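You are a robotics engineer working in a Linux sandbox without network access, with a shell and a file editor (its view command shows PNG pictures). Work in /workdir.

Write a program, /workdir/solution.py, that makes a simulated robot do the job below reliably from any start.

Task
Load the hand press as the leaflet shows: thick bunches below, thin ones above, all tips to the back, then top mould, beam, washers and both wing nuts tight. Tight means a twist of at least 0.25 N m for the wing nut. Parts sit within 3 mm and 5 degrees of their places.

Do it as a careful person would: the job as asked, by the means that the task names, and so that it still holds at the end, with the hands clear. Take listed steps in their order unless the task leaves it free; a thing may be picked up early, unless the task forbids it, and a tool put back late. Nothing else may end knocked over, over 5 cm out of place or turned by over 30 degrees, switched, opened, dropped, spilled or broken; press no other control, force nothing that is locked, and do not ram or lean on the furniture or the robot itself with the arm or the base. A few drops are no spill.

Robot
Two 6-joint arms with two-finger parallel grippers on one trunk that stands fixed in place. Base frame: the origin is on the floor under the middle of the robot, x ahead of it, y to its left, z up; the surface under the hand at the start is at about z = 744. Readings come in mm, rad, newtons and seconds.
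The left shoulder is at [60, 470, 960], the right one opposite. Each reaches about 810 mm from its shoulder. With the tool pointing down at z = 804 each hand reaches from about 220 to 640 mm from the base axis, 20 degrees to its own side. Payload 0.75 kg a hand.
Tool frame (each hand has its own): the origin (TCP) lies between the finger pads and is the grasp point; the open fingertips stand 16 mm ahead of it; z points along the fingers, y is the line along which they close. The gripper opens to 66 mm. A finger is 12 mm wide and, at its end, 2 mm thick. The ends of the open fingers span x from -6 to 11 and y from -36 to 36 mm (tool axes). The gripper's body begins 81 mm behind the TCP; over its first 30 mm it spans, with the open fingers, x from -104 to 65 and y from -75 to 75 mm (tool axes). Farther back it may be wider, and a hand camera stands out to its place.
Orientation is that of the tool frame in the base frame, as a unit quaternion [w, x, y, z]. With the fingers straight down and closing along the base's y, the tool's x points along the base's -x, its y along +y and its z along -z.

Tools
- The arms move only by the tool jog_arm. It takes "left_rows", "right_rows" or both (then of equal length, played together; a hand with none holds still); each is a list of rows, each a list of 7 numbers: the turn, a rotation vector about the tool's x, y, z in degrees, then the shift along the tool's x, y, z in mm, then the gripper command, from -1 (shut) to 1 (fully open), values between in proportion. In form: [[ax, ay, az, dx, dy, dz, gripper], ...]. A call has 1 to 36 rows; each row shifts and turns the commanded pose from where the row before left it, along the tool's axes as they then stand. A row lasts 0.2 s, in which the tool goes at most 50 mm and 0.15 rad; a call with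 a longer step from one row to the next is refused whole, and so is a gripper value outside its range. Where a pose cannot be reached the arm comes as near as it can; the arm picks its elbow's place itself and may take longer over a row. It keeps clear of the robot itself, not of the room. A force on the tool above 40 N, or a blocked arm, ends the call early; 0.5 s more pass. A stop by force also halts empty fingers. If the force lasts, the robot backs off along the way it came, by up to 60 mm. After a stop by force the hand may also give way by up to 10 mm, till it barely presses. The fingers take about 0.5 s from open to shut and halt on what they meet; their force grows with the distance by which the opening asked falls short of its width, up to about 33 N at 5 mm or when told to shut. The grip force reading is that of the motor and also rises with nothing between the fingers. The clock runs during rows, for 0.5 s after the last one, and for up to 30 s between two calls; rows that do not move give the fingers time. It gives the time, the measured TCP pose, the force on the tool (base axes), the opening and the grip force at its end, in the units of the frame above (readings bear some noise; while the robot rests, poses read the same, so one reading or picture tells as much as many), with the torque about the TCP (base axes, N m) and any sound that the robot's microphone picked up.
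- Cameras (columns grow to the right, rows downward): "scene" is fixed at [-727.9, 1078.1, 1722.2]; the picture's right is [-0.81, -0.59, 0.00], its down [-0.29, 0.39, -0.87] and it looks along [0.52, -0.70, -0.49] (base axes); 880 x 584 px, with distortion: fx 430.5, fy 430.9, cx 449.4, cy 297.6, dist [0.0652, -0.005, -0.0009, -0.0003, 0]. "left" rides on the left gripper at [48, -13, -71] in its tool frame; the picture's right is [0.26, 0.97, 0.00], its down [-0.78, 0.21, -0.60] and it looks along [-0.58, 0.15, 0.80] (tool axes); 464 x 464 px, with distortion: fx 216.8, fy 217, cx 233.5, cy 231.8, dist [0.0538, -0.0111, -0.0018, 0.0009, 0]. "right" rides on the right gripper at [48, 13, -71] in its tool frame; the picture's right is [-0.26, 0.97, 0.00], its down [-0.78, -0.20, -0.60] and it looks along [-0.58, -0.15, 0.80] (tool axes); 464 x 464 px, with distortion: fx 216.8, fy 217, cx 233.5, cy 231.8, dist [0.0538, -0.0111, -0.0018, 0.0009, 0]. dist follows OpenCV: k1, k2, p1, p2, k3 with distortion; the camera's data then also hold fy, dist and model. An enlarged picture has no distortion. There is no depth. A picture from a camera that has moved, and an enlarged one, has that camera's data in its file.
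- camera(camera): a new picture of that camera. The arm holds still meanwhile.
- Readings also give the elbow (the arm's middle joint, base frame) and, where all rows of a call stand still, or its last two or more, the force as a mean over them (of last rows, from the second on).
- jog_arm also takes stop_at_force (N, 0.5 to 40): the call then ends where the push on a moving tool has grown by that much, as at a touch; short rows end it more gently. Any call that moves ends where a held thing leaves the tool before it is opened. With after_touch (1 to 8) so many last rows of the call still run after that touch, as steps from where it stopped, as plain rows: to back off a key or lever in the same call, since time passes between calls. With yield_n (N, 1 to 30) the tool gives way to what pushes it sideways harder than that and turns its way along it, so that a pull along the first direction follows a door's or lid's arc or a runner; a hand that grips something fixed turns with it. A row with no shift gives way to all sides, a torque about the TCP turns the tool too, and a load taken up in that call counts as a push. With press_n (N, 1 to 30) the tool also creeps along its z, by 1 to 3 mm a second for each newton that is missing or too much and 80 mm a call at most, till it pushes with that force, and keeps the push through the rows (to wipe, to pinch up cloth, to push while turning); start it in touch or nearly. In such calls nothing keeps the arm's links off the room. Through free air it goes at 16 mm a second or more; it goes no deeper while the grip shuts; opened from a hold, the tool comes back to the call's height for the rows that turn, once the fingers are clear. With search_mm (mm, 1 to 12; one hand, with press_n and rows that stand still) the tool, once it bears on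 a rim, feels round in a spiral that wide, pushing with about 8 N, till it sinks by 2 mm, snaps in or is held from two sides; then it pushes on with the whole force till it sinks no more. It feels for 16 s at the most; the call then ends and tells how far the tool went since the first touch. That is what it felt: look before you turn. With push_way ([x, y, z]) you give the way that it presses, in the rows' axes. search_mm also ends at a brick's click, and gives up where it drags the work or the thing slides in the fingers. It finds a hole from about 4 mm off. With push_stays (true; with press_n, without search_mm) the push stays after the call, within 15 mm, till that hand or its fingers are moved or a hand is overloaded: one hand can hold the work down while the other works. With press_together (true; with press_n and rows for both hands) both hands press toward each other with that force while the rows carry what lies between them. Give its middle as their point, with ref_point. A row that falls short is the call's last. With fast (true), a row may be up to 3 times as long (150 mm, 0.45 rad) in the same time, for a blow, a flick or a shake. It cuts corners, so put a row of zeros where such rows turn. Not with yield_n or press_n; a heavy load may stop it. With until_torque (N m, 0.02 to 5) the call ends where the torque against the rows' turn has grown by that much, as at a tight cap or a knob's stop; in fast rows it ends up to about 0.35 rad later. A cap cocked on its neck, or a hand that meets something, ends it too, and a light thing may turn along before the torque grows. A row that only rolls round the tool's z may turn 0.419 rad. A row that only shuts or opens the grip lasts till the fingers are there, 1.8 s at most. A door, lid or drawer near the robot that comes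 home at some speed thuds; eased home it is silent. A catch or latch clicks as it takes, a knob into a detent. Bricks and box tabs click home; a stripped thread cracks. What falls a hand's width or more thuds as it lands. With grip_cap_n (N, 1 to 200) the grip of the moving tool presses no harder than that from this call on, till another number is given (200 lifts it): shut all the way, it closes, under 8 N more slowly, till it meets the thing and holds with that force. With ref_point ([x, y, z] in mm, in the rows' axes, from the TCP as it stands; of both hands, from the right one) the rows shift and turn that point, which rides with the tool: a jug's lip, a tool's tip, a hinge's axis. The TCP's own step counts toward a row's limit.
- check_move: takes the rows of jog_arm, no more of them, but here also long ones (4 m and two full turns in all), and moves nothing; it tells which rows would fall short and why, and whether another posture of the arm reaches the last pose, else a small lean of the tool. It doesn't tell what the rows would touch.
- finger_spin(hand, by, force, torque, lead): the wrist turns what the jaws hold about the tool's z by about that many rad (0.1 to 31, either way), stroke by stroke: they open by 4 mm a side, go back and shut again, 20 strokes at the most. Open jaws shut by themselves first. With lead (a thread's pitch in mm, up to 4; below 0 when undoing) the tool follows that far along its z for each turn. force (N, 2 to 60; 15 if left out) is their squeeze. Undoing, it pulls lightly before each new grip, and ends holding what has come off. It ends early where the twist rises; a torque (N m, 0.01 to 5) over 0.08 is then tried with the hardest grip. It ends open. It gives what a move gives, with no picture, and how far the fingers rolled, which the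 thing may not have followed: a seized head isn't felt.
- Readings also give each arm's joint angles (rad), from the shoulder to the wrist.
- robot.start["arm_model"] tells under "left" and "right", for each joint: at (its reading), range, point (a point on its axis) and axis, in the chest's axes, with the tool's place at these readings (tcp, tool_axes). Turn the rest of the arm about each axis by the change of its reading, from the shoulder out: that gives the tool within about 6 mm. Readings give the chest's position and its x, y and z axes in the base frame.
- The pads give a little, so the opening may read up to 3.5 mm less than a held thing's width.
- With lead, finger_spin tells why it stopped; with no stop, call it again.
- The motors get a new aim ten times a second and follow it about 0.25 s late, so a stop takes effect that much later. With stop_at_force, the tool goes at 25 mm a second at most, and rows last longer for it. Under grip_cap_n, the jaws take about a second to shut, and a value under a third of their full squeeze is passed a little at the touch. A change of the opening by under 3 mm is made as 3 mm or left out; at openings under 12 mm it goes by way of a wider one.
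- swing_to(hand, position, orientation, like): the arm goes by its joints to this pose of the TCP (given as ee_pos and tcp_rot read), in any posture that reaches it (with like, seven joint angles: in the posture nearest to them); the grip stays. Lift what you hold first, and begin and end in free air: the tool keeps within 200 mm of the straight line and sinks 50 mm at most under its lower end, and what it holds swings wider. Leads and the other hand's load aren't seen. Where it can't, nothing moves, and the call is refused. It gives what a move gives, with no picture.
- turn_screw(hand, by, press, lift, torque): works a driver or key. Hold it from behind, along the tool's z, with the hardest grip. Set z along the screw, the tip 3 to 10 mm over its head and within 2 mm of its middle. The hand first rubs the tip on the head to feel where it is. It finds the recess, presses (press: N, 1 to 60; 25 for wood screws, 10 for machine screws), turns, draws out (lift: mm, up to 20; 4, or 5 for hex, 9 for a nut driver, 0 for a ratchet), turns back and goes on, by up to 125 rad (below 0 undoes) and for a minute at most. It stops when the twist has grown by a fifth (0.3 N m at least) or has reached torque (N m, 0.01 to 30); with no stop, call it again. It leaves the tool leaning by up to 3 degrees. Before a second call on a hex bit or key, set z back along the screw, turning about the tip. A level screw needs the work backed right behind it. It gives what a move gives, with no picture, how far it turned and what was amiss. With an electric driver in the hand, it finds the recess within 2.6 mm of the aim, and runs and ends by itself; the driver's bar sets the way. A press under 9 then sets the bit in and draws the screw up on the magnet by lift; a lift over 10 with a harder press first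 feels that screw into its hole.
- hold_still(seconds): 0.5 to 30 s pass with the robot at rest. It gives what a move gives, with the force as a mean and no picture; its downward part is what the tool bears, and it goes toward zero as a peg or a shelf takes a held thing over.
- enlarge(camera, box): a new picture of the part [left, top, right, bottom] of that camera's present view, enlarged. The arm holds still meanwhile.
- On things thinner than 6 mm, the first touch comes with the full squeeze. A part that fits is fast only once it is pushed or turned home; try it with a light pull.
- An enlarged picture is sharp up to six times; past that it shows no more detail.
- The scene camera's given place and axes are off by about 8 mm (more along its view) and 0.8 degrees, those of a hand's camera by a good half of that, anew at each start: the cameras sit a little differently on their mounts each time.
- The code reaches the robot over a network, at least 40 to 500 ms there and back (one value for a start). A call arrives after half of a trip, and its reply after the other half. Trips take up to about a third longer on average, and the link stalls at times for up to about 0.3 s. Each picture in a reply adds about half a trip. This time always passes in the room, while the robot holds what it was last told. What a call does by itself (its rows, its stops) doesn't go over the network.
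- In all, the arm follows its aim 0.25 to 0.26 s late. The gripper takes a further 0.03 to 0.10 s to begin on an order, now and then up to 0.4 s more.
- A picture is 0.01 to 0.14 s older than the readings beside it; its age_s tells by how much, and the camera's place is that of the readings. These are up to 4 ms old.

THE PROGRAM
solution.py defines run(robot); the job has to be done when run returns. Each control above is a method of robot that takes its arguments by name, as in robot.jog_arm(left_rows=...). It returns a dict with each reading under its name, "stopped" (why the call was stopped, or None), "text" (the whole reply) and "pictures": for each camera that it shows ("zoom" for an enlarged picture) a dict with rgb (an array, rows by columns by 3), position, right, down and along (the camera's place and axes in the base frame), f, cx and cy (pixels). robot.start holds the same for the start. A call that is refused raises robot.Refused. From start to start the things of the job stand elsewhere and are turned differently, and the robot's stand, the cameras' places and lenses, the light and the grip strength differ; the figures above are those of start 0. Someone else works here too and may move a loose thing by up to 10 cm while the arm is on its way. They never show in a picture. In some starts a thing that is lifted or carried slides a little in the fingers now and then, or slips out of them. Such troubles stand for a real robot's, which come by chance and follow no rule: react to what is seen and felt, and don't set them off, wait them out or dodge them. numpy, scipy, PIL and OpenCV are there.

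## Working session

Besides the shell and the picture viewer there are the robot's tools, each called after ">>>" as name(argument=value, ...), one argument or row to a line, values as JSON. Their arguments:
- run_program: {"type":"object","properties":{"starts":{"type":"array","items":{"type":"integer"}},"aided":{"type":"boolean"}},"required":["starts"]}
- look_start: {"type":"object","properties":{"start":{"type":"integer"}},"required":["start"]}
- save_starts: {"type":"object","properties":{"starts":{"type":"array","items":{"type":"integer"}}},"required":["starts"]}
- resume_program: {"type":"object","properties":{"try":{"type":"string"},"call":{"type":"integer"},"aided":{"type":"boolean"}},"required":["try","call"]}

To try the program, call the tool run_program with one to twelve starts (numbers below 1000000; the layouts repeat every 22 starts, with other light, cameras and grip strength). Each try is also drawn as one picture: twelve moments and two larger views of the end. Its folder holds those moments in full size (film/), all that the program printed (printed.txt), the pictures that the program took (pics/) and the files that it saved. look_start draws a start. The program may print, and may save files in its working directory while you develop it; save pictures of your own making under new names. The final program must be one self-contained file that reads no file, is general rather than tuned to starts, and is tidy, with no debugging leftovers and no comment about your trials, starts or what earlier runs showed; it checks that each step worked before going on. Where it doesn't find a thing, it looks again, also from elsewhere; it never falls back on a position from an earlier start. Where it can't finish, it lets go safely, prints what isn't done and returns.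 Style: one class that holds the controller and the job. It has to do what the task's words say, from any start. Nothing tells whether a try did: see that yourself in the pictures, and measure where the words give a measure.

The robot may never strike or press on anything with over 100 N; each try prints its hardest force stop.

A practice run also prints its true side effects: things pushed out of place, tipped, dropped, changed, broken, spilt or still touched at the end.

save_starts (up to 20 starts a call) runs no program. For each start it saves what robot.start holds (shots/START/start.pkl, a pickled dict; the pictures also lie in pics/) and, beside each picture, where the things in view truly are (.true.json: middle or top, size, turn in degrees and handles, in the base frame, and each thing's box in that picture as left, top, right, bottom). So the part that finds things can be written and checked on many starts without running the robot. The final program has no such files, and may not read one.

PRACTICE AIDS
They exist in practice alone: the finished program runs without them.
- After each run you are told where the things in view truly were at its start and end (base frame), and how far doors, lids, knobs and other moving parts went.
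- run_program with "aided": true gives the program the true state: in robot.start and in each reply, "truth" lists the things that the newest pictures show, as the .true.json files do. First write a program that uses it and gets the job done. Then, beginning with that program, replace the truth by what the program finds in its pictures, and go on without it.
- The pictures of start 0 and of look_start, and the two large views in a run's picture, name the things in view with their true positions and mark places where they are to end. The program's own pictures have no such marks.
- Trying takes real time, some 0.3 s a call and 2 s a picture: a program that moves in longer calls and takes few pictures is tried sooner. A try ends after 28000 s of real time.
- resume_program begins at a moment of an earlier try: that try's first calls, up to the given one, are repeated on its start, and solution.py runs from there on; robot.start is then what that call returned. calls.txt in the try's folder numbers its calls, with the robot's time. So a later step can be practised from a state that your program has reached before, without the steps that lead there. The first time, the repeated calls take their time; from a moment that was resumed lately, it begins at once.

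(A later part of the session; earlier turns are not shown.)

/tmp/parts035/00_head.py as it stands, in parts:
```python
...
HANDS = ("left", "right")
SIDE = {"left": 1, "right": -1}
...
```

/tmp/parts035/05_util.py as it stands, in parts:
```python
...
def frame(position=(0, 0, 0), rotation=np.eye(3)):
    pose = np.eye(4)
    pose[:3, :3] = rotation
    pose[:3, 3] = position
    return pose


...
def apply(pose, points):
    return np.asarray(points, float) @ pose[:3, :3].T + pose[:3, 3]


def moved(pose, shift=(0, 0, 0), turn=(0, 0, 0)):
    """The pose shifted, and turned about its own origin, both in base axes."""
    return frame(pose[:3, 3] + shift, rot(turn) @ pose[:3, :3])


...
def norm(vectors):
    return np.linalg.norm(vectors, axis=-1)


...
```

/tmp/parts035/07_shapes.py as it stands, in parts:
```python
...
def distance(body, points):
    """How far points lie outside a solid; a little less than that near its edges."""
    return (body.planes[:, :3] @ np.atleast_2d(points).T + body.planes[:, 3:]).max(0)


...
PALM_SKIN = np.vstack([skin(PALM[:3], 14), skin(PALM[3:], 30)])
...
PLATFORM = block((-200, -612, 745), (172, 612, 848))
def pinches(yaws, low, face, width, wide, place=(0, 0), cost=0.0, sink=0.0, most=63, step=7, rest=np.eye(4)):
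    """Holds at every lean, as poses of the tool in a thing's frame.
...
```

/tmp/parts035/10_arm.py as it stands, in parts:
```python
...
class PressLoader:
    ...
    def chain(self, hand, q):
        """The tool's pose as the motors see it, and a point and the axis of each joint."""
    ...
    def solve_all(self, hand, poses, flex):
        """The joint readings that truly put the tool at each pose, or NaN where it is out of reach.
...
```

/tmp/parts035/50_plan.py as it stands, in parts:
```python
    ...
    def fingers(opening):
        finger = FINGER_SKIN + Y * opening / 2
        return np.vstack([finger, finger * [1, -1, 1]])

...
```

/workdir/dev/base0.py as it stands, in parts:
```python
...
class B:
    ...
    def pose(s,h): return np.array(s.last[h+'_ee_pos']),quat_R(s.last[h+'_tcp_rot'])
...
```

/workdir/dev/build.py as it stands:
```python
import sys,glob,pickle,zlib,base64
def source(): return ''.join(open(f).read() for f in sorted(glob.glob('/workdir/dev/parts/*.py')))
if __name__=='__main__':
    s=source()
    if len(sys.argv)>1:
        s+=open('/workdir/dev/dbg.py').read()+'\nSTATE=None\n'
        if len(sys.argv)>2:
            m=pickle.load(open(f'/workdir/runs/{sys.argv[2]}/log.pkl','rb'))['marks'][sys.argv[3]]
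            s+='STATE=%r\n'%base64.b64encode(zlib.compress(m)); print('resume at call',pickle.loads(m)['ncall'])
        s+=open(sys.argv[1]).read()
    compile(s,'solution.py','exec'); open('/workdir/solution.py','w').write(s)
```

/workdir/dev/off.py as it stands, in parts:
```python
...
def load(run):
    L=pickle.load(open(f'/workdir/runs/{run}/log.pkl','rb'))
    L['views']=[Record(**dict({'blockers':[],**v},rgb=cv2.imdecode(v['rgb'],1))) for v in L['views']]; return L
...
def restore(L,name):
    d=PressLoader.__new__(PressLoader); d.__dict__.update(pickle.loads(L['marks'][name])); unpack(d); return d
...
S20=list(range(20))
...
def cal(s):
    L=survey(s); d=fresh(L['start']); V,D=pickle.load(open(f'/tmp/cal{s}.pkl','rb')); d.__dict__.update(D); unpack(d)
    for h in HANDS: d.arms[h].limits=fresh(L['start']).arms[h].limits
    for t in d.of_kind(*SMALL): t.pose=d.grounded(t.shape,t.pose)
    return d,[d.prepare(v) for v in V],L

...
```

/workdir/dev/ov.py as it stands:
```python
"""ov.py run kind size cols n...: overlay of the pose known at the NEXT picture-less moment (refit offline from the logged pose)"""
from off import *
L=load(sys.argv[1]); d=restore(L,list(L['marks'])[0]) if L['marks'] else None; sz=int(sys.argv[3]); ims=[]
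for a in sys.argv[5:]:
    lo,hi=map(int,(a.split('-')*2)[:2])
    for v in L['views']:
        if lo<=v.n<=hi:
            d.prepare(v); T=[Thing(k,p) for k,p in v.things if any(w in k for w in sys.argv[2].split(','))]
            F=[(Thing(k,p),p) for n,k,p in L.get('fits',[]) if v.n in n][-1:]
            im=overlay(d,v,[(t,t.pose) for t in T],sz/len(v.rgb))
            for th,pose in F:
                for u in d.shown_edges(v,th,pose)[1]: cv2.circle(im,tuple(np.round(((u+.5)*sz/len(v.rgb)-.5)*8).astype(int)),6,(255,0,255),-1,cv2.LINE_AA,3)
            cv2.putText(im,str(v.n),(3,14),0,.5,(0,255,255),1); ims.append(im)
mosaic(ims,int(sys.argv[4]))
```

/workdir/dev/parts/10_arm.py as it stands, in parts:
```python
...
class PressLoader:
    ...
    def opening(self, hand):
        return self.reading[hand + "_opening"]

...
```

View /tmp/m.png

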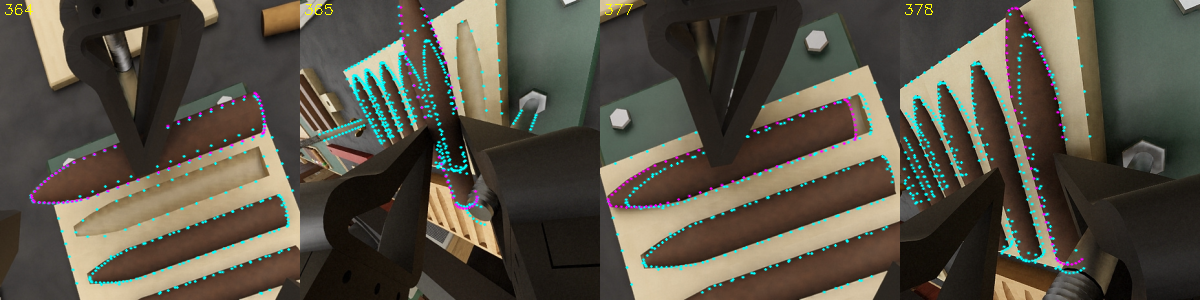

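```bash
cd /workdir/dev; ./lg 035_start12 "^\[" | awk '/MARK 14/{f=1} f' | grep -v "at grasp" | head -48; echo; ./lg 035_start8 "^\[" | awk '/MARK 6/{f=1} f' | head -50
```

```text
[636] MARK 14
[639] inspect beam 1.0 68 [-0.37 -1.81 -0.27] 0.97 14.31
[639] plan left 88.16 False [4.1 0 21] [568.7 463.6 734.2 -103.3 0.2 0.2]
[641] hover 1.0 60 [-0.01 -0.33 -0.14] [0.37 -0.23]
[644] shut 37.6 20.1
[649] at put 0 [0.2 0.8 0.8 1.6 0.6 -2.6] [-0.09 0.05]
[654] inspect beam 1.0 45 [0.41 0.28 -0.13] 0.97 28.35
[654] plan right 69.35 True [-108 0 22.24] [363.6 45.9 734.2 81.5 0.2 0.1]
[656] hover 0.84 76 [0.42 -0.25 -0.26] [-55.58 0.04]
[659] shut 37.6 19.8
[661] STOPPED stopped in row 31 (right hand): the held thing left the tool
[661] TROUBLE stopped in row 31 (right hand): the held thing left the tool
[666] inspect beam 0.09 6 [-6.09 -3.84 -0] 1.07 84.12
[670] inspect beam 0.81 70 [0.8 -2.99 0.43] 0.97 21.03
[670] plan right 88.58 False [5.9 0 20.3] [446.7 -47.6 734.7 -79.1 -0.5 4.4]
[673] hover 0.66 41 [-1.87 1.04 0.22] [20.46 -0.24]
[676] shut 38.7 19.7
[683] at put 0 [-0.9 -0.8 -2.5 -6 3.5 1.7] [20.63 -0.15]
[687] inspect beam 1.0 46 [-1.39 -4.9 -0.16] 0.97 28.43
[687] plan right 69.15 True [-108 0 22.24] [361.8 40.7 734.2 -98.5 0.2 0.5]
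[689] hover 0.86 77 [-0.16 -0.62 -0.41] [-55.52 -0.05]
[695] shut 37.6 20.3
[697] STOPPED stopped in row 22 (right hand): the held thing left the tool
[697] TROUBLE stopped in row 22 (right hand): the held thing left the tool
[701] inspect beam 0.31 19 [-1.12 2.54 -0.29] 1.09 91.84
[705] inspect beam 0.92 72 [-0.63 -0.62 -0.1] 0.97 22.47
[705] plan left 88.62 False [5.9 0 20.3] [449.6 7.8 734.2 -84.2 0.1 0.1]
[708] hover 1.0 64 [-0.72 1.49 -0.07] [21.42 0.21]
[712] shut 37.6 20.3
[716] at put 0 [0.5 -0.2 0.1 1.5 2.8 -2.9] [20.94 0.17]
[721] inspect beam 1.0 42 [1 0.53 -0.07] 0.98 29.41
[721] plan right 69.43 True [-108 0 22.24] [364.2 46.2 734.2 81.7 0 -0.3]
[723] hover 0.84 76 [0.3 -0.22 -0.2] [-55.76 0.1]
[726] shut 37.6 19.9
[728] STOPPED stopped in row 24 (right hand): the held thing left the tool
[728] TROUBLE stopped in row 24 (right hand): the held thing left the tool
[732] inspect beam 0.32 24 [3.17 3.26 -0.67] 1.08 85.36
[736] inspect beam 1.0 41 [-1.39 -1.63 -0.03] 0.98 24.19
[736] plan left 91.81 False [16.09 0 19.6] [493.7 18.5 734.2 -85.1 -0.1 0.2]
[740] hover 0.95 63 [0.23 1.38 -0.09] [28.61 -0.23]
[745] shut 37.6 19.8
[749] at put 0 [1.5 -0.5 0 -1.8 -2.8 -0.2] [28.08 -0.17]
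[754] inspect beam 1.0 46 [1.73 -1.71 -0.12] 0.97 28.48
[754] plan right 69.29 True [-108 0 22.24] [364.9 43.9 734.2 81.3 0.4 0.2]
[756] hover 0.83 75 [0.27 -0.17 -0.27] [-55.64 0.01]
[759] shut 37.6 19.3
[761] STOPPED stopped in row 22 (right hand): the held thing left the tool
[761] TROUBLE stopped in row 22 (right hand): the held thing left the tool

[219] MARK 6
[223] inspect middle mould 0.96 183 [-0.36 0.14 0.01] 0.97 16.19
[223] plan right 90.27 True [35 -9.29 32.25] [450.5 -10.7 738.3 -98 0 1.3]
[225] hover 0.9 124 [0.4 0.86 0.01] [49 -0.14]
[228] at grasp [-0.02 0.28 -0.01 0 0 0]
[229] shut 17.3 24.0
[231] STOPPED stopped in row 18 (right hand): the held thing left the tool
[231] TROUBLE stopped in row 18 (right hand): the held thing left the tool
[239] inspect middle mould 0.0 0 [0 0 -72] 5.0 58.18
[243] inspect middle mould 0.12 23 [1.11 -3.36 -0.02] 0.97 0.0
[279] inspect middle mould 0.11 21 [9.06 -16.64 -0.08] 0.98 0.0
[316] inspect middle mould 0.07 13 [8.59 -6.95 -0.32] 0.98 0.0
[350] TROUBLE the middle mould is nowhere to be seen
[353] inspect middle mould 0.07 15 [-1.37 2.9 -0.01] 0.98 20.06
[359] inspect middle mould 0.06 9 [-1.11 3.4 -0.18] 0.96 83.11
[395] inspect middle mould 0.11 23 [-6.11 0.38 0.12] 0.98 20.13
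[430] inspect middle mould 0.11 23 [-4.67 -0.23 0.19] 0.98 20.25
[463] TROUBLE the middle mould is nowhere to be seen
[466] inspect middle mould 0.07 14 [8.59 -0.82 0.32] 0.98 53.72
[470] inspect middle mould 0.02 5 [-4.12 9.13 0.19] 0.98 36.12
[504] inspect middle mould 0.11 21 [7.81 4.55 0.47] 0.98 18.61
[539] inspect middle mould 0.07 13 [0.46 -0.88 -0.11] 0.98 19.08
[572] TROUBLE the middle mould is nowhere to be seen
[575] inspect middle mould 0.09 19 [2.72 -11.88 -0.17] 0.97 53.67
[579] inspect middle mould 0.17 43 [2.44 -9.74 -0.19] 0.95 105.67
[613] inspect middle mould 0.11 23 [-2.63 -3.73 -0.29] 0.98 20.83
[648] inspect middle mould 0.08 14 [7.21 -7.24 0.18] 0.99 19.46
[681] TROUBLE the middle mould is nowhere to be seen
[684] inspect middle mould 0.08 15 [12.28 4.01 0.14] 0.97 20.27
[689] inspect middle mould 0.05 8 [-0.85 -7.91 -0.11] 0.96 84.15
[724] inspect middle mould 0.07 14 [9.43 -1.74 0.4] 0.98 53.48
[760] inspect middle mould 0.11 19 [-9.9 5.94 -0.49] 0.97 40.7
[794] TROUBLE the middle mould is nowhere to be seen
[797] inspect middle mould 0.09 18 [8.03 1.64 0.03] 0.98 20.82
[802] inspect middle mould 0.06 11 [-2.79 11.25 0.16] 0.96 83.7
[838] inspect middle mould 0.11 23 [-3.22 1.63 0.27] 0.98 20.58
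[873] inspect middle mould 0.11 22 [-4 3.82 -0.11] 0.98 20.96
[906] TROUBLE the middle mould is nowhere to be seen
```

```bash
cd /workdir/dev; ./w1 035_start12 659 663; ./w1 035_start12 695 699; ./w1 035_start8 229 234; ./lr 035_start12 762 940 | grep -vE "at grasp|hover|shut|inspect" | head -40; ls /workdir/runs/035_start8/film; ./py ov.py 035_start8 "middle" 300 4 225-243
```

```text
660 r [162 -268 58] z [-.8 0 -.6] q [0.73 .62 2.05 -.97 -.67 .49] cmd [4 4 18] F [8 7 -14] 37.6 beam:20.8 
661 r [122 -28 308] z [-.7 .2 -.6] q [0.5 .75 .71 .65 1.03 -.83] cmd [-20 5 62] F [-14 -6 -5] .0 STOP
662 r [122 -27 307] z [-.7 .2 -.6] q [0.5 .75 .71 .65 1.02 -.83] cmd [-2 0 27] F [15 8 6] 14.1 
663 r [125 -26 335] z [-.7 .2 -.7] q [0.5 .81 .5 .59 1.17 -.73] cmd [-2 2 20] F [-21 -11 -8] 14.1 
695 r [168 -269 21] z [-.8 0 -.6] q [0.72 .72 2.04 -.87 -.71 .36] cmd [4 5 7] F [-6 -3 6] 37.6 beam:-1.7 rack:2.6 
696 r [167 -268 57] z [-.8 0 -.6] q [0.72 .61 2.07 -.95 -.67 .46] cmd [4 3 18] F [7 7 -14] 37.6 beam:19.7 
697 r [158 2 224] z [-.5 .6 -.7] q [0.57 .65 1.16 .07 .49 -.35] cmd [-26 41 103] F [4 3 2] .0 STOP
698 r [158 3 224] z [-.5 .6 -.7] q [0.57 .65 1.16 .07 .49 -.35] cmd [3 2 27] F [1 0 -1] 14.1 
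699 r [159 4 249] z [-.5 .5 -.7] q [0.57 .64 1.08 .06 .6 -.34] cmd [0 1 46] F [2 0 -8] 14.1 
229 r [16 -190 35] z [0 .8 -.6] q [1.1 .92 1.35 -1.14 .92 -1.15] cmd [2 5 8] F [-7 -15 8] 17.3 middle:-2.7 thin b:23.0 
230 r [16 -189 72] z [0 .8 -.6] q [1.1 .84 1.36 -1.1 .96 -1.22] cmd [4 7 32] F [9 18 -15] 17.3 
231 r [35 -7 185] z [0 .8 -.6] q [0.79 .94 .75 -.79 .97 -1.96] cmd [3 2 16] F [-2 -3 0] .0 STOP
233 r [37 -9 208] z [0 .7 -.7] q [0.78 .94 .67 -.73 1.05 -2.05] cmd [3 2 50] F [-1 -2 -6] 14.1 
234 r [55 -14 199] z [0 .6 -.8] q [0.74 .9 .71 -.55 1.08 -1.3] cmd [3 1 28] F [2 0 -2] 65.9 
[769] plan right 70.4 True [-108 0 22.24] [441.4 9.9 734.2 -72.3 0.6 -0.4]
[781] hold 0.32 50 [-17.4 0.1 -7.5 -14.4 -125.3 32.3] [0.5 1.1 0.5 1.7 8.6 2.3]
[784] STOPPED stopped in row 4 (right hand):  at 40 N
[791] over [3.3 -4 -1.7 -5.2 2.3 -14.5]
[792] lower 127.0 [2.6 -3.9 129.7 -1.7 3 -10] [-18.7, -8.6, 2.8]
[793] lower 124.0 [3.1 -3.2 130.2 -1.3 -9.4 -2.3] [-21.9, -11.5, 3.3]
[800] hold 0.51 83 [-0.2 0.8 0.8 -24.7 3.5 20.4] [0.4 1.2 0.4 1.5 6.9 1.8]
[809] over [5.9 -7.5 -8 -0.1 35.8 -32.2]
[810] lower 127.0 [2.1 -1.6 129.5 6.1 6.5 -7.9] [-8.1, -4.6, -4.0]
[811] lower 109.0 [1 -3.6 101.3 3.3 20.1 -11] [-8.6, -5.0, 6.3]
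[812] lower 95.5 [5.1 -1.2 101 13.7 7.1 -16.5] [-18.0, -10.8, 9.0]
[813] STOPPED stopped in row 4 (right hand): the held thing left the tool
[813] TROUBLE stopped in row 4 (right hand): the held thing left the tool
[858] TROUBLE no hand can look at the beam
[934] plan left 89.87 False [5.9 0 18.68] [672.2 691.6 734.2 -8.5 -0.2 -0]
[938] TROUBLE the beam has moved
00_0s.png
01_51s.png
02_122s.png
03_210s.png
04_336s.png
05_477s.png
06_739s.png
07_969s.png
08_1195s.png
09_1480s.png
10_1728s.png
11_2055s.png
```

View /tmp/m.png

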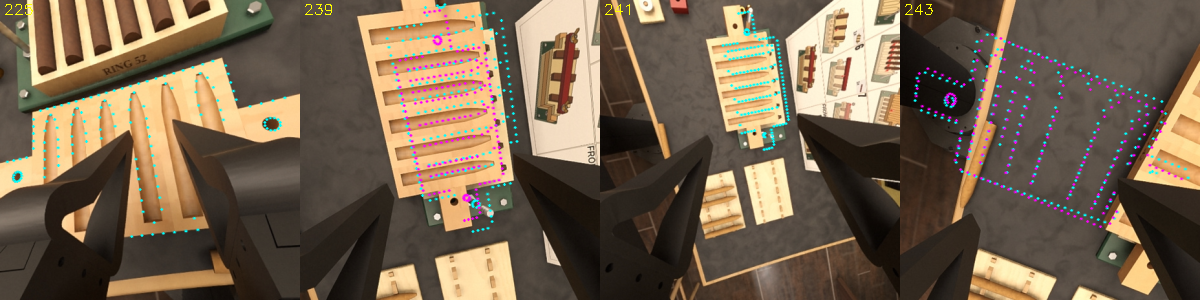

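```bash
cd /workdir/dev; for a in "2 13" "18 13" "10 7"; do set -- $a; echo == $1; ./lg 035_start$1 "^\[" | awk "/MARK $2\$/{f=1} f" | grep -v "at grasp" | head -13; done
```

```text
== 2
[554] MARK 13
[557] inspect top mould 0.98 154 [0.24 0.21 0.06] 0.97 30.14
[557] plan left 67.57 True [85 -6.27 33.56] [694.9 465.1 730.9 -179.5 3.1 -1.3]
[559] hover 0.97 64 [0.29 0.06 0.01] [41.51 0.68]
[564] shut 25.8 29.7
[566] STOPPED stopped in row 4 (left hand):  at 40 N
[571] hold 0.97 119 [-0.5 0.4 0.9 -12.5 -1.6 -3.5] [0.3 0.5 0.7 2.3 2.7 1.3]
[576] STOPPED stopped in row 5 (left hand):  at 40 N
[581] over [-3.2 1.6 -7.8 14.5 13.8 -0.7]
[582] lower 127.0 [-1.9 -0.5 130 7.6 10 -2.5] [12.1, -17.3, -2.2]
[583] lower 124.0 [-1.9 -0.2 129.1 7.8 10.5 -1.9] [9.7, -12.6, -2.0]
[590] hold 0.95 112 [1.8 0 1.9 2.1 165.6 -10.3] [0.3 0.5 0.7 2.4 2.8 1.4]
[590] TROUBLE a pose is out of reach
== 18
[472] MARK 13
[476] inspect top mould 1.0 162 [0.23 0.03 0.02] 0.97 0.0
[476] plan left 48.9 False [0 -4.17 37] [647.9 472 742.9 93.8 1.3 -2.7]
[479] hover 1.0 94 [-0.13 -0.32 -0.02] [0.02 0.12]
[486] shut 25.8 33.0
[487] STOPPED stopped in row 3 (left hand):  at 40 N
[489] STOPPED stopped in row 3 (left hand):  at 40 N
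[490] STOPPED stopped in row 4 (left hand):  at 40 N
[491] STOPPED stopped in row 10 (left hand):  at 40 N
[492] STOPPED stopped in row 3 (left hand):  at 40 N
[492] TROUBLE stopped in row 3 (left hand):  at 40 N
[497] at put 0 [0.2 0.3 0.3 -0.4 0 0.9] [0.04 0.14]
[502] inspect top mould 1.0 174 [0.46 0.28 0.03] 0.97 28.45
== 10
[358] MARK 7
[363] inspect thin bunch 0.91 128 [2.67 -0.26 -0.32] 0.69 34.69
[363] plan left 39.48 True [0 22.57 11.5] [389.4 -111.8 760.3 87.9 6.5 3.7]
[365] hover 0.95 37 [0.88 -0.07 1.09] [6.33 20.49]
[370] shut 15.7 7.0
[376] hold 0.72 75 [0.4 0.8 -0.4 -6.3 7.7 10.6] [0.4 0.3 0.5 18.9 3.6 1.8]
[385] STOPPED stopped in row 5 (left hand):  at 40 N
[386] STOPPED stopped in row 5 (left hand):  at 40 N
[387] STOPPED stopped in row 5 (left hand):  at 40 N
[388] STOPPED stopped in row 8 (left hand):  at 40 N
[388] TROUBLE stopped in row 8 (left hand):  at 40 N
[389] STOPPED stopped in row 6 (left hand):  at 40 N
[390] STOPPED stopped in row 3 (left hand):  at 40 N
```

```bash
cd /workdir/dev; ./w1 035_start10 371 392; echo; ./w1 035_start18 485 493; echo; ./w1 035_start2 565 590;  ./lr 035_start2 590 620 | head
```

```text
371 l [244 -180 61] z [0.3 .1 -.9] q [1.06 1.06 .72 .06 1.06 -2.09] cmd [5 -8 37] F [11 -20 -7] 15.7 thin b:20.0 
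372 l [-46 2 116] z [0.3 -.1 -.9] q [0.43 1.02 .61 .29 1.58 -.01] cmd [6 -5 13] F [-25 12 -2] 15.7 
373 l [-83 15 106] z [0.3 -.1 -.9] q [0.35 1.03 .62 .33 1.58 .26] cmd [9 7 9] F [10 -7 4] 15.4 press:5.0 
374 l [-84 16 106] z [0.3 -.1 -.9] q [0.34 1.03 .62 .34 1.58 .26] cmd [7 2 12] F [10 -6 3] 15.4 press:4.8 
374 r [61 -57 263] z [-.6 .3 -.7] q [0.83 .78 .72 .27 .87 -2.44] cmd [0 0 14] F [-9 -9 -1] 66.1 
377 l [-98 29 91] z [0.3 -.1 -.9] q [0.32 1.01 .71 .33 1.46 .24] cmd [2 -8 16] F [25 -8 3] 15.4 press:4.8 middle:11.3 
377 r [61 -56 263] z [-.6 .3 -.7] q [0.83 .78 .72 .27 .87 -2.44] cmd [-1 2 15] F [-14 -15 -3] 66.1 
378 l [-98 29 92] z [0.4 -.1 -.9] q [0.32 1.01 .71 .34 1.46 .23] cmd [-1 -9 9] F [-12 4 2] 15.4 press:5.0 middle:12.3 
379 l [-99 28 92] z [0.3 -.1 -.9] q [0.32 1.01 .71 .33 1.46 .23] cmd [1 -10 8] F [15 -3 5] 15.4 press:3.8 middle:12.2 
380 l [-100 27 93] z [0.3 -.1 -.9] q [0.32 1.01 .71 .33 1.47 .23] cmd [1 -11 8] F [18 -2 8] 15.7 press:3.4 middle:12.9 
381 l [-99 28 93] z [0.3 -.1 -.9] q [0.32 1.02 .7 .33 1.48 .24] cmd [1 -11 8] F [-12 8 9] 15.7 press:3.9 middle:13.2 
382 l [-98 30 82] z [0.4 -.1 -.9] q [0.32 1.03 .71 .34 1.44 .23] cmd [-2 -9 7] F [3 4 9] 15.7 middle:2.6 press:4.4 
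383 l [-98 29 81] z [0.3 -.1 -.9] q [0.32 1.03 .71 .33 1.45 .22] cmd [0 -10 17] F [27 -3 6] 15.7 middle:1.3 press:4.0 
384 l [-98 30 81] z [0.3 -.1 -.9] q [0.32 1.03 .71 .33 1.45 .22] cmd [0 -10 18] F [27 -1 7] 15.7 middle:1.0 press:4.0 
385 l [-98 30 81] z [0.3 -.1 -.9] q [0.32 1.02 .72 .33 1.43 .22] cmd [-5 -10 26] F [-14 4 -2] 15.7 middle:1.7 press:4.4 STOP
385 r [62 -56 263] z [-.6 .3 -.7] q [0.83 .78 .72 .27 .88 -2.44] cmd [-1 2 16] F [-8 -9 -5] 66.1 STOP
386 l [-98 31 82] z [0.3 0 -.9] q [0.32 1.01 .74 .33 1.41 .21] cmd [-5 -10 25] F [-17 5 -1] 15.7 middle:2.3 press:4.4 STOP
386 r [62 -56 265] z [-.6 .3 -.7] q [0.83 .78 .71 .26 .88 -2.44] cmd [-1 2 13] F [-11 -11 -5] 66.1 STOP
387 l [-99 31 83] z [0.3 0 -.9] q [0.32 1 .76 .33 1.4 .21] cmd [-6 -10 25] F [-11 2 -1] 15.7 middle:2.8 press:4.3 STOP
388 l [-100 31 83] z [0.4 0 -.9] q [0.31 .99 .78 .33 1.39 .2] cmd [-6 -11 24] F [-12 4 -1] 15.7 middle:3.4 press:4.3 STOP
389 l [-101 31 87] z [0.4 0 -.9] q [0.31 .97 .81 .34 1.36 .19] cmd [-114 -96 18] F [-14 6 1] 15.7 press:4.6 middle:7.6 STOP
390 l [-104 30 89] z [0.4 0 -.9] q [0.31 .95 .85 .33 1.34 .19] cmd [-113 -98 20] F [-21 6 1] 15.7 press:3.7 middle:9.1 STOP
391 l [-115 20 93] z [0.4 0 -.9] q [0.3 .86 1.01 .34 1.25 .15] cmd [-117 -120 15] F [-10 5 1] 15.7 press:-1.6 middle:12.8 STOP
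392 l [-124 16 107] z [0.4 .1 -.9] q [0.29 .78 1.11 .34 1.18 .14] cmd [-117 -120 3] F [-16 4 -1] 16.2 press:-1.9 STOP

485 l [-438 23 38] z [0 0 -1] q [-.02 1.14 .59 .04 1.4 .08] cmd [3 0 6] F [1 0 5] 42.0 top mo:3.5 
486 l [-439 23 36] z [0 0 -1] q [-.02 1.14 .61 .03 1.39 .08] cmd [3 0 8] F [21 1 7] 25.8 top mo:-.0 
487 l [-439 21 36] z [0 0 -1] q [-.02 1.14 .61 .03 1.39 .08] cmd [13 0 77] F [-22 0 -1] 25.8 top mo:-.1 STOP
488 l [-439 18 51] z [0 0 -1] q [-.02 1.13 .57 .03 1.46 .08] cmd [16 -1 62] F [22 1 -16] 25.8 top mo:1.2 
489 l [-439 12 49] z [0 -.1 -1] q [-.02 1.13 .58 .03 1.48 .08] cmd [-50 -71 187] F [10 0 -4] 25.8 top mo:-.9 STOP
490 l [-438 6 47] z [0 -.1 -1] q [-.02 1.13 .6 .03 1.49 .08] cmd [-49 0 202] F [-8 0 -4] 25.8 top mo:-1.1 STOP
491 l [-438 -6 48] z [0 -.1 -1] q [-.02 1.12 .62 .03 1.53 .08] cmd [-44 1 198] F [-10 -1 -2] 25.8 top mo:-1.5 STOP
492 l [-437 -13 43] z [0 -.2 -1] q [-.02 1.11 .66 .04 1.53 .08] cmd [-49 0 204] F [-16 0 -1] 25.8 top mo:-2.0 STOP
493 l [-439 23 68] z [0 0 -1] q [-.02 1.1 .58 .03 1.45 .08] cmd [12 -1 46] F [2 0 -11] 25.8 top mo:18.2 

565 l [-365 11 72] z [0.7 0 -.7] q [-.22 1.02 .94 .69 1.41 1.22] cmd [7 0 18] F [-4 -1 -3] 25.8 top mo:24.8 
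566 l [-364 12 96] z [0.7 0 -.7] q [-.22 1.02 .87 .68 1.5 1.34] cmd [4 -225 218] F [8 3 -2] 25.8 STOP
567 l [-120 15 252] z [0.1 .2 -1] q [0.45 .77 .67 -.05 1.43 -.77] cmd [6 1 43] F [10 -4 -7] 25.8 
568 l [85 -17 169] z [0 .7 -.7] q [0.89 .97 .72 -.66 .98 -2.01] cmd [16 -2 29] F [-12 15 -1] 25.8 
569 r [192 -77 331] z [-.6 .3 -.7] q [0.61 .36 1.27 .41 .84 -1.71] cmd [-2 4 13] F [-10 -8 -2] 65.9 
572 l [83 -15 163] z [0 .7 -.7] q [0.89 .99 .68 -.65 1 -2.03] cmd [14 -4 28] F [-13 18 0] 25.8 
573 l [80 -12 163] z [0 .7 -.7] q [0.88 1 .68 -.65 1 -2.04] cmd [11 -7 24] F [-14 16 10] 25.8 
574 l [80 -14 163] z [0 .7 -.8] q [0.88 1 .66 -.64 1.02 -2.05] cmd [13 -8 24] F [2 -6 21] 25.8 
575 l [79 -15 162] z [0 .7 -.8] q [0.88 1 .67 -.64 1.02 -2.05] cmd [13 -8 25] F [4 -11 29] 25.8 
576 l [77 -20 162] z [0 .7 -.8] q [0.89 .97 .72 -.66 1.01 -2.03] cmd [19 -10 25] F [-8 9 0] 25.9 STOP
577 l [85 -5 164] z [0 .7 -.7] q [0.87 1.07 .53 -.62 1.06 -2.07] cmd [4 -2 23] F [1 -3 8] 25.8 
578 l [85 -6 164] z [0 .7 -.7] q [0.88 1.08 .51 -.62 1.08 -2.09] cmd [4 -4 35] F [-7 8 -1] 25.8 
579 l [88 -4 164] z [0 .7 -.7] q [0.88 1.08 .51 -.63 1.06 -2.09] cmd [3 -1 36] F [11 -15 3] 25.8 
580 l [85 -7 163] z [0 .7 -.7] q [0.88 1.05 .57 -.65 1.04 -2.05] cmd [6 -2 37] F [14 -18 4] 25.8 
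581 l [84 -9 154] z [0 .7 -.8] q [0.88 1.07 .55 -.63 1.06 -2.08] cmd [7 -3 33] F [6 -9 1] 25.8 
582 l [86 -8 161] z [0 .7 -.7] q [0.88 1.08 .52 -.62 1.08 -2.09] cmd [9 -4 53] F [12 -17 -2] 25.8 
583 l [85 -8 161] z [0 .7 -.7] q [0.88 1.08 .53 -.62 1.07 -2.09] cmd [7 -3 45] F [10 -13 -2] 25.8 
584 l [84 -7 170] z [0 .7 -.7] q [0.88 1.08 .5 -.63 1.1 -2.1] cmd [7 -4 55] F [7 -7 -6] 25.8 
585 l [85 -8 158] z [0 .7 -.8] q [0.88 1.08 .53 -.62 1.07 -2.12] cmd [7 -3 47] F [12 -17 -3] 25.8 
586 l [86 -6 179] z [0 .7 -.7] q [0.88 1.07 .48 -.62 1.11 -2.1] cmd [6 -2 47] F [-10 14 -8] 25.8 
587 l [86 -6 164] z [0 .7 -.7] q [0.88 1.07 .54 -.63 1.06 -2.09] cmd [5 -2 41] F [21 -26 -0] 25.8 
588 l [86 -6 179] z [0 .7 -.7] q [0.88 1.06 .49 -.61 1.1 -2.1] cmd [5 -3 46] F [-8 11 -10] 25.8 
[590] hold 0.95 112 [1.8 0 1.9 2.1 165.6 -10.3] [0.3 0.5 0.7 2.4 2.8 1.4]
[590] TROUBLE a pose is out of reach
[591] STOPPED stopped in row 3 (left hand):  at 40 N
[592] STOPPED stopped in row 7 (left hand):  at 40 N
[593] STOPPED stopped in row 3 (left hand):  at 40 N
[594] STOPPED stopped in row 4 (left hand):  at 40 N
[594] TROUBLE stopped in row 4 (left hand):  at 40 N
[595] STOPPED stopped in row 5 (left hand):  at 40 N
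[596] STOPPED stopped in row 6 (left hand):  at 40 N
[597] STOPPED stopped in row 3 (left hand):  at 40 N
```

```bash
cd /workdir/dev; cat > p7.py <<'E'
from off import *
def best(d,z,yaws,low,face,place,roll=0,drop=0):
    b=0
    for h in HANDS:
        H=np.array([x.pose for x in pinches(yaws,low,face,0,0,(-SIDE[h]*place[0],place[1]),most=60,step=2)])
        for r in (roll,-roll):
            ax=X if yaws==[0] else Y
            G=np.array([moved(p,turn=ax*np.radians(r)) for p in H])
            for f in (1,-1):
                q=[d.solve_all(h,d.press.pose@frame(k*Z)@G,f)[:,2] for k in (z+drop,140)]
                b=max(b,np.nan_to_num(np.minimum(*q)).max())
    return '%3d'%(100*b)
for s in S20:
    d,V,L=cal(s)
    print('%2d'%s,'%3d'%min(norm(d.press.pose[:2,3]-d.arms[h].shoulder[:2]) for h in HANDS),'mid',*[best(d,36,(90,-90),21,(22,26),(x,0)) for x in (0,17.5,52.5)],
      '| top',*[best(d,62,(90,-90),21,(21,34),p) for p in ((0,0),(0,-25),(85,0),(85,-15))],'r15',best(d,62,(90,-90),21,(21,34),(0,-15),15),
      '| beam',*[best(d,96,[0],5,(0,20),(x,0),0,6) for x in (0,40,70,100)],'r15',*[best(d,96,[0],5,(0,20),(x,0),15,6) for x in (0,40,70)])
E
./py p7.py | sort -k2 -n
```

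```text
14 571 mid 182 186 193 | top 178 188 196 202 r15 190 | beam 121 124 124 123 r15 139 142 143
 6 580 mid 150 158 173 | top 149 155 184 188 r15 165 | beam 152 162 169 174 r15 163 173 180
13 580 mid 161 168 181 | top 159 166 189 194 r15 173 | beam 144 152 157 161 r15 157 165 170
15 582 mid 164 171 182 | top 161 169 189 194 r15 176 | beam 138 145 150 153 r15 152 159 163
 9 584 mid 146 155 170 | top 146 151 182 186 r15 161 | beam 154 165 172 178 r15 165 176 183
 7 589 mid 155 163 176 | top 154 161 185 189 r15 169 | beam 138 147 152 156 r15 152 160 165
10 610 mid 157 162 173 | top 153 162 178 184 r15 167 | beam 110 116 120 122 r15 127 134 137
 4 617 mid 132 141 157 | top 130 138 168 173 r15 148 | beam 130 142 149 155 r15 143 154 161
11 621 mid 130 139 155 | top 127 135 166 170 r15 145 | beam 129 141 148 155 r15 142 153 161
 0 641 mid 135 143 156 | top 131 141 164 169 r15 148 | beam  98 109 115 120 r15 117 126 132
 2 641 mid 136 143 156 | top 134 144 164 170 r15 150 | beam  91 101 106 110 r15 111 120 125
 5 642 mid 145 151 160 | top 142 153 164 171 r15 157 | beam  63  71  75  78 r15  94 100 104
17 651 mid 134 140 152 | top 131 142 160 166 r15 147 | beam  76  87  92  96 r15 100 109 114
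19 664 mid 107 118 136 | top 105 115 148 153 r15 126 | beam  94 110 119 126 r15 112 126 134
16 665 mid 111 121 138 | top 108 118 150 155 r15 128 | beam 105 121 131 140 r15 120 135 144
 1 667 mid 116 125 139 | top 113 125 149 155 r15 132 | beam  68  84  93  99 r15  94 106 113
 3 689 mid 108 116 130 | top 102 117 136 143 r15 123 | beam  98 119 132 143 r15 112 131 143
12 707 mid 102 109 122 | top  97 113 128 137 r15 118 | beam   0   0   0   0 r15   0   0  56
18 707 mid  84  96 115 | top  77  94 125 132 r15 104 | beam   0   0  50  64 r15  48  73  84
 8 711 mid   0  77 103 | top   0  73 117 124 r15  89 | beam   0  60  77  89 r15  65  88 100
```

```bash
cd /workdir/dev; for r in 033_start0 033_start9 033_start14 035_start19 035_start5 035_start1 035_start7 035_start12 035_start18 035_start3 035_start10 035_start2; do echo "== $r"; for m in "6 7" "13 14" "14 15"; do set -- $m; ./lg $r "^\[" | awk "/MARK $1\$/{f=1} /MARK $2\$/{f=0} f" | head -60 | awk '/plan/{printf " P(%s %s %s)", $3,$4,$6} /hold/{printf " h(%s %s)", $8,$9} /over/{printf " o%s %s]", $3,$4} /shaken/{printf " S@%s", last} /lower/{last=$3} /STOPPED/{printf " X"} /TROUBLE/{printf " T"} END{print ""}' | cut -c1-200; done; done | grep .
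```

```text
== 033_start0
 P(left 15.3 [0) o0.9 125] h(-0.1 -5.9) o[0.8 0.5]
 P(left 34.28 [0) o0.96 80] P(left 15.36 [0) o0.9 90] h(-2.2 4.9) o[0.4 0.2] S@59.5 S@59.5
 P(left 17.0 [0.01) o0.96 52] h(-6.9 4.8) o[0.4 -0.2]
== 033_start9
 P(left 14.97 [0) o0.97 111] h(-5.3 4.7) o[-0.2 -0.5]
 P(left 14.98 [0) o0.97 68] h(-0.8 -4.1) o[-0.2 0.1]
 P(left 15.46 [5.43) o1.0 60] h(-0.5 -0.5) o[0.3 0.4] S@95.5
== 033_start14
 P(left 14.7 [0) o0.97 119] h(-1.5 -1) o[0.1 -0.2]
 P(left 15.85 [0) o1.0 89] h(0.9 13.7) o[0.2 -0.3]
 P(left 15.54 [5.43) o1.0 62] h(1.6 1.4) o[0 -0.3] S@95.5
== 035_start19
 P(left 16.99 [0) o0.89 107] h(-5.6 -9.1) o[0.2 0]
 P(left 16.75 [0) o0.84 76] h(-0.8 5.2) o[0.2 0] S@95.5
 P(left 17.55 [0.4) o1.0 52] h(1.2 3.2) o[0.3 0.2]
== 035_start5
 P(left 15.15 [0) o0.91 121] h(-6 3) o[0.5 0.2] S@95.5
 P(left 79.48 [85) o1.0 64] X X X X T P(left 79.67 [85) o0.98 63] X X P(left 16.69 [0) o0.96 103] X T P(left 16.18 [0) o0.98 51] h(-5.3 -8.2) o[-0.1 -0.4]
 P(left 23.02 [35.08) o0.89 56] h(1.8 0) o[-1.6 -0.6]
== 035_start1
 P(left 16.31 [0) o0.91 116] h(-5.1 -4.3) o[-0.1 -0.5] T P(left 16.89 [0) o0.95 89]
 P(left 39.03 [0) o0.99 79] P(left 16.16 [0) o1.0 73] X T P(left 16.11 [0) o1.0 99] h(-0.4 0.1) o[-0.3 -0.5]
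 P(left 21.17 [45.08) o0.84 54] h(-6.1 -1.6) o[-0.6 0.9]
== 035_start7
 P(left 14.78 [0) o0.9 117] h(-3.4 -3.1) o[-0.1 0.4]
 P(left 58.98 [85) o0.94 58] h(-8.7 -3.5) o[0.5 -0.2] S@59.5
 P(left 15.54 [5.9) o0.98 60] h(2.2 5.4) o[0.3 0]
== 035_start12
 P(left 18.22 [0) o0.93 126] X T P(left 18.39 [0) o0.92 120] h(0.4 -10.5) o[0.1 -0.5] S@95.5 S@33.5
 P(left 19.44 [0) o0.95 60] h(0 -127.3) X o[1 0]
 P(left 88.16 [4.1) o1.0 60] P(right 69.35 [-108) o0.84 76] X T P(right 88.58 [5.9) o0.66 41] P(right 69.15 [-108) o0.86 77] X T P(left 88.62 [5.9) o1.0 64] P(right 69.43 [-108) o0.84 76] X T P(left 9
== 035_start18
 P(left 22.46 [0) o0.93 121] h(0.5 3.7) o[-0.3 -0.2]
 P(left 48.9 [0) o1.0 94] X X X X X T P(left 49.03 [0) o0.93 85] X X X X X X X T P(left 48.5 [0) o0.97 85] X X X X X X T P(left 48.49 [0) o0.96 88] X X X X X T P(left 48.28 [0) o0.99 92] X X X
== 035_start3
 P(left 17.03 [0) o0.9 121] X T P(left 17.04 [0) o0.9 109] h(3.8 -0.1) o[-0.2 0.6] S@33.5
== 035_start10
 P(left 14.87 [0) o0.89 128] h(3.4 -1.7) o[-1.4 1.9] S@95.5
== 035_start2
 P(left 15.28 [0) o0.9 115] h(2.2 -3.5) X o[-2.6 0.8]
 P(left 67.57 [85) o0.97 64] X h(-12.5 -1.6) X o[-3.2 1.6] h(2.1 165.6) T X X X X T X X X X T X X X X T X X X X T X X X X T X X X P(left 68.15 [85) o0.97 70] X X X h(-18.4 20.8) o[-9.8 43.7] X X T X X
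```

```bash
cd /workdir/dev; cat > tr <<'E'
#!/bin/bash
# tr run : troubles in brief (first N)
/workdir/dev/lg $1 "^\[" | awk '/MARK/{m=$3} /inspect/{k=$3 $4} /TROUBLE/{t=$0; sub(/.*TROUBLE /,"",t); sub(/stopped in row /,"r",t); sub(/ \(.*hand\): /," ",t); sub(/the held thing left the tool/,"SLIP",t); printf "%s %s after %s: %s; ", $1, substr(k,1,7), last, t; if(++n>='${N:-8}') exit} !/STOPPED|TROUBLE/{last=$2} END{print ""}'
E
chmod +x tr; for s in 19 5 7 1 3 12 18 2 4 10 8; do echo -n "== $s: "; N=6 ./tr 035_start$s; done; ./lg 035_start3 "^\[" | awk '/MARK 10/{f=1} f' | head -14;  ./lg 035_start1 "^\[" | awk '/MARK 18/{f=1} f' | head -24
```

```text
== 19: [150] thickbu after hover: the thick bunch has moved; [309] thinbun after SEAT: the thin bunch is not in its place; 
== 5: [182] thickbu after shut: r5 SLIP; [377] thinbun after shut: r5 SLIP; [439] thinbun after ODD: the arm fell short; [544] topmoul after shut: r11  at 40 N; [574] topmoul after shut: r8 SLIP; 
== 7: [216] thickbu after shut: r12 SLIP; [762] wingnut after tip: a pose is out of reach; [789] wingnut after swing: the wing nut has slipped out; 
== 1: [211] thickbu after shut: r5 SLIP; [246] thickbu after shut: r5 SLIP; [303] middlem after SEAT: the middle mould is not in its place; [530] topmoul after shut: r5 SLIP; [830] wingnut after shut: r6 SLIP; [845] wingnut after inspect: no hand can bring the wing nut to its place; 
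== 3: [224] middlem after shut: r5 SLIP; [408] thinbun after ODD: the arm fell short; [420] thinbun after ODD: the arm fell short; [434] thinbun after ODD: the arm fell short; [445] thinbun after ODD: the arm fell short; [460] thinbun after shut: the fingers missed the thin bunch; 
== 12: [148] thickbu after ODD: r9 SLIP; [197] thickbu after SEAT: the thick bunch is not in its place; [331] middlem after shut: r8 SLIP; [460] thinbun after shut: r5 SLIP; [661] beam1.0 after shut: r31 SLIP; [697] beam1.0 after shut: r22 SLIP; 
== 18: [126] thickbu after shut: r5 SLIP; [492] topmoul after shut: r3  at 40 N; [519] topmoul after shut: r4  at 40 N; [545] topmoul after shut: r3  at 40 N; [570] topmoul after shut: r4  at 40 N; [591] topmoul after shut: r3  at 40 N; 
== 2: [465] thinbun after shut: r26 SLIP; [590] topmoul after hold: a pose is out of reach; [594] topmoul after hold: r4  at 40 N; [598] topmoul after hold: r5  at 40 N; [602] topmoul after hold: r7  at 40 N; [606] topmoul after hold: r7  at 40 N; 
== 4: [222] thickbu after ODD: the arm fell short; [245] thickbu after ODD: the arm fell short; [272] thickbu after ODD: the arm fell short; [297] thickbu after ODD: the arm fell short; [378] thickbu after SEAT: the thick bunch is not in its place; [379] thickbu after SEAT: no free way for the arm; 
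== 10: [388] thinbun after hold: r8  at 40 N; [392] thinbun after hold: r6  at 40 N; [432] thinbun after hold: r4  at 40 N; [436] thinbun after hold: r5  at 40 N; [477] thinbun after hold: r5  at 40 N; [518] thinbun after hold: r6  at 40 N; 
== 8: [231] middlem after shut: r18 SLIP; [350] middlem after inspect: the middle mould is nowhere to be seen; [463] middlem after inspect: the middle mould is nowhere to be seen; [572] middlem after inspect: the middle mould is nowhere to be seen; [681] middlem after inspect: the middle mould is nowhere to be seen; [794] middlem after inspect: the middle mould is nowhere to be seen; 
[354] MARK 10
[360] inspect thin bunch 0.42 59 [2.21 3.52 -11.45] 0.58 47.48
[366] inspect thin bunch 0.39 54 [3.95 3.65 5.72] 0.86 34.39
[402] inspect thin bunch 0.94 131 [1.15 -0.13 1.18] 1.68 0.79
[402] plan right 28.68 True [0 -8.79 10.1] [186.2 -339.8 755.9 172.8 36.9 -16.1]
[405] ODD {'right hand out of reach, approached as far as the arm can': "row 23 (row 23: the arm would meet the robot's body; short by 10.0 mm and 0.0
[406] ODD {'right hand out of reach, approached as far as the arm can': "row 2 (row 2: the arm would meet the robot's body; short by 7.0 mm and 0.035 
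[407] ODD {'right hand out of reach, approached as far as the arm can': "row 1 (row 1: the arm would meet the robot's body; short by 10.0 mm and 0.052
[408] ODD {'right hand out of reach, approached as far as the arm can': "row 1 (row 1: the arm would meet the robot's body; short by 9.0 mm and 0.052 
[408] TROUBLE the arm fell short
[412] inspect thin bunch 0.76 107 [0.09 -0.46 -1.92] 0.83 29.61
[412] plan right 80.23 True [0 -58.22 10.8] [186.3 -340.3 754.6 172.9 387 -44.1]
[413] ODD {'right hand out of reach, approached as far as the arm can': "row 16 (row 16: the arm would meet the robot's body; short by 3.0 mm and 0.05
[414] ODD {'right hand out of reach, approached as far as the arm can': "row 16 (row 16: the arm would meet the robot's body; short by 3.0 mm and 0.05
[819] MARK 18
[823] inspect wing nut 0.86 165 [0.66 0.02 0.69] 0.68 38.75
[823] plan left 49.94 True [0 -2 28.24] [603.2 265.7 732.3 10.4 -2.3 -8.6]
[825] hover 0.85 71 [-0.16 0 0.06] [-55.4 0.15]
[827] at grasp [0.35 0.19 -0.26 0 0 -0]
[828] shut 49.3 33.7
[830] STOPPED stopped in row 6 (left hand): the held thing left the tool
[830] TROUBLE stopped in row 6 (left hand): the held thing left the tool
[836] inspect wing nut 0.09 17 [2.75 -14.66 -2.47] 0.87 40.1
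[845] inspect wing nut 0.88 138 [0.5 0.21 0.83] 0.69 37.11
[845] TROUBLE no hand can bring the wing nut to its place
[849] inspect wing nut 0.91 153 [0.04 0.17 -0.33] 0.76 33.35
[849] TROUBLE no hand can bring the wing nut to its place
[853] inspect wing nut 0.88 148 [0.06 0.42 0.82] 0.76 33.24
[853] TROUBLE no hand can bring the wing nut to its place
[857] inspect wing nut 0.9 138 [-0.21 0.06 -1.42] 0.76 33.51
[857] TROUBLE no hand can bring the wing nut to its place
[861] inspect wing nut 0.86 146 [0.09 -0.33 0.76] 0.76 33.55
[861] TROUBLE no hand can bring the wing nut to its place
[865] inspect wing nut 0.9 152 [-0.17 -0.08 -0.18] 0.75 34.17
[865] TROUBLE no hand can bring the wing nut to its place
```

```bash
cd /workdir/dev
cat > b1.py <<'E'
from off import *
import re
for run in ['035_start4','035_start5','035_start12','033_start9','035_start3','035_start19']:
    L=load(run); d=restore(L,list(L['marks'])[0]); last=-9
    for e in L['log']:
        for k,v in e['r'].items():
            if 'out of reach' in k and e['n']>last+4:
                last=e['n']; h=k.split()[0]; q=e['q'][h]; T,J,_=d.chain(h,q)
                P=np.vstack([PALM_SKIN,d.fingers(e['r'][h+'_opening'])]); D=distance(PLATFORM,apply(T,P)); i=D.argmin()
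                print(run[4:],e['n'],h[0],T[:3,3].round(),'z',T[:3,2].round(1),'x',T[:3,0].round(1),'q',q,'d',D[i].round(),P[i].round(),apply(T,P[i]).round(),re.sub(r'the arm would|short by|row |mm and','',v)[:70])
E
./py b1.py | sed -E 's/ +/ /g; s/\[ /[/g; s/ \]/]/g; s/\. / /g; s/\.\]/]/g' | head -24; grep -n -i "check_move" *.py | head -5
```

```text
start4 219 r [331 80 784] z [0.5 0.1 -0.9] x [0.8 0.2 0.5] q [1.26 1 0.96 -0.56 1 -1.81] d 0.0 [-104 -22 -135] [172 73 848] 1 (1: meet the robot's body; 7.0 0.0 rad)
start4 242 r [338 3 807] z [0.6 0 -0.8] x [0.8 0.2 0.6] q [1.24 0.74 1.45 2.34 -0.85 1.56] d 5.0 [-104 -22 -135] [172 1 853] 2 (2: meet the robot's body; 9.0 0.0 rad)
start4 269 r [339 2 805] z [0.6 0 -0.8] x [0.8 0.2 0.6] q [1.24 0.74 1.45 2.33 -0.85 1.57] d 3.0 [-104 -22 -135] [173 -0 851] 2 (2: meet the robot's body; 9.0 0.0 rad)
start4 294 r [338 2 806] z [0.6 0 -0.8] x [0.8 0.2 0.6] q [1.24 0.74 1.45 2.33 -0.85 1.57] d 3.0 [-104 -22 -135] [172 -1 851] 2 (2: meet the robot's body; 10.0 0.0 rad)
start5 436 l [330 -166 756] z [0.4 -0.5 -0.8] x [0.9 0.1 0.4] q [1.23 1.13 0.87 -0.45 0.52 -1.65] d 7.0 [-104 22 -135] [179 -124 825] 1 (1: meet the robot's body; 9.0 0.017 rad)
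start5 1155 r [572 -14 872] z [0.3 0.6 -0.7] x [-0.1 -0.7 -0.7] q [0.63 0.91 0.93 0.58 0.69 -1.03] d 293.0 [35 38 -235] [465 -177 1013] 1 (1: the arm can't take that pose from this posture; 0.0 0.07 rad)
start5 1165 r [569 -11 879] z [0.1 0.8 -0.6] x [0 -0.6 -0.8] q [0.54 1 0.84 1.02 0.9 -1.53] d 312.0 [-22 75 -112] [484 -87 954] 1 (1: the arm can't take that pose from this posture; 0.0 0.052 rad)
start5 1195 l [727 272 985] z [0.9 -0.2 -0.3] x [-0.2 0.4 -0.9] q [0.3 0.65 1.3 -2.26 0.03 1.91] d 321.0 [35 -38 -235] [493 313 1022] 30 (30: the arm can't take that pose from this posture; 4.0 0.017 ra
start9 404 r [324 -151 764] z [0.4 0 -0.9] x [0.9 0 0.4] q [1.02 0.5 2.02 2.49 -0.51 1.57] d 6.0 [-104 -22 -135] [178 -132 854] 1 (1: meet the robot's body; 5.0 0.0 rad)
start9 559 l [273 326 755] z [0.2 0.6 -0.8] x [0.3 0.7 0.7] q [1 0.55 2.22 -0.66 0.99 -0.39] d 1.0 [-22 -75 -112] [173 267 827] 1 (1: meet the robot's body; 7.0 0.0 rad)
start3 405 r [225 -312 797] z [-0.3 -0.3 -0.9] x [0.2 -1 0.3] q [0.76 0.31 2.25 -0 1.02 -0.94] d 28.0 [-26 46 -75] [200 -269 874] 23 (23: meet the robot's body; 10.0 0.052 rad)
start3 413 r [209 -294 835] z [-0.3 -0.2 -0.9] x [-0.7 -0.7 0.3] q [0.81 0.12 2.3 0.07 1.04 0.01] d 15.0 [15 22 -8] [187 -287 848] 16 (16: meet the robot's body; 3.0 0.052 rad)
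start3 418 r [202 -276 799] z [-0.3 -0.3 -0.9] x [-0.2 -0.9 0.3] q [0.91 0.29 2.24 0.05 0.99 -0.42] d 4.0 [18 32 -34] [176 -273 842] 1 (1: meet the robot's body; 8.0 0.07 rad)
start3 425 r [210 -301 834] z [-0.3 -0.2 -1] x [-0.7 -0.6 0.3] q [0.79 0.11 2.33 0.07 1.02 0.01] d 15.0 [15 22 -8] [187 -293 847] 22 (22: meet the robot's body; 3.0 0.052 rad)
start3 431 r [201 -290 777] z [-0.3 -0.3 -0.9] x [-0 -0.9 0.3] q [0.89 0.35 2.27 0.03 0.93 -0.64] d 5.0 [24 40 -55] [177 -292 845] 1 (1: meet the robot's body; 7.0 0.017 rad)
start3 439 r [210 -300 834] z [-0.3 -0.2 -0.9] x [-0.7 -0.7 0.3] q [0.79 0.12 2.32 0.07 1.03 -0.04] d 15.0 [15 22 -8] [187 -293 847] 17 (17: meet the robot's body; 3.0 0.052 rad)
start3 444 r [200 -290 804] z [-0.3 -0.3 -0.9] x [-0.1 -0.9 0.3] q [0.87 0.26 2.28 0.05 1.01 -0.57] d 4.0 [18 33 -34] [176 -291 848] 1 (1: meet the robot's body; 11.0 0.035 rad)
start3 483 r [173 -354 916] z [0.3 0.2 -0.9] x [0.5 0.8 0.3] q [0.89 -0.84 2.75 -0.1 0.92 3.04] d 49.0 [-1 -33 16] [149 -335 897] 4 (4: joint 6 at its end (1 is at the shoulder); 10.0 0.105 rad)
start19 1210 l [555 165 864] z [0.1 -0.2 -1] x [-0.4 0.9 -0.2] q [0.49 0.78 1.04 0.19 1.14 -0.67] d 298.0 [22 -75 -112] [470 177 970] 1 (1: the arm can't take that pose from this posture; 0.0 0.087 rad)
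e1.py:17:    r=b.call('check_move',left_rows=[[0,0,0,-400,0,0,1]]); print(r['text'])
```

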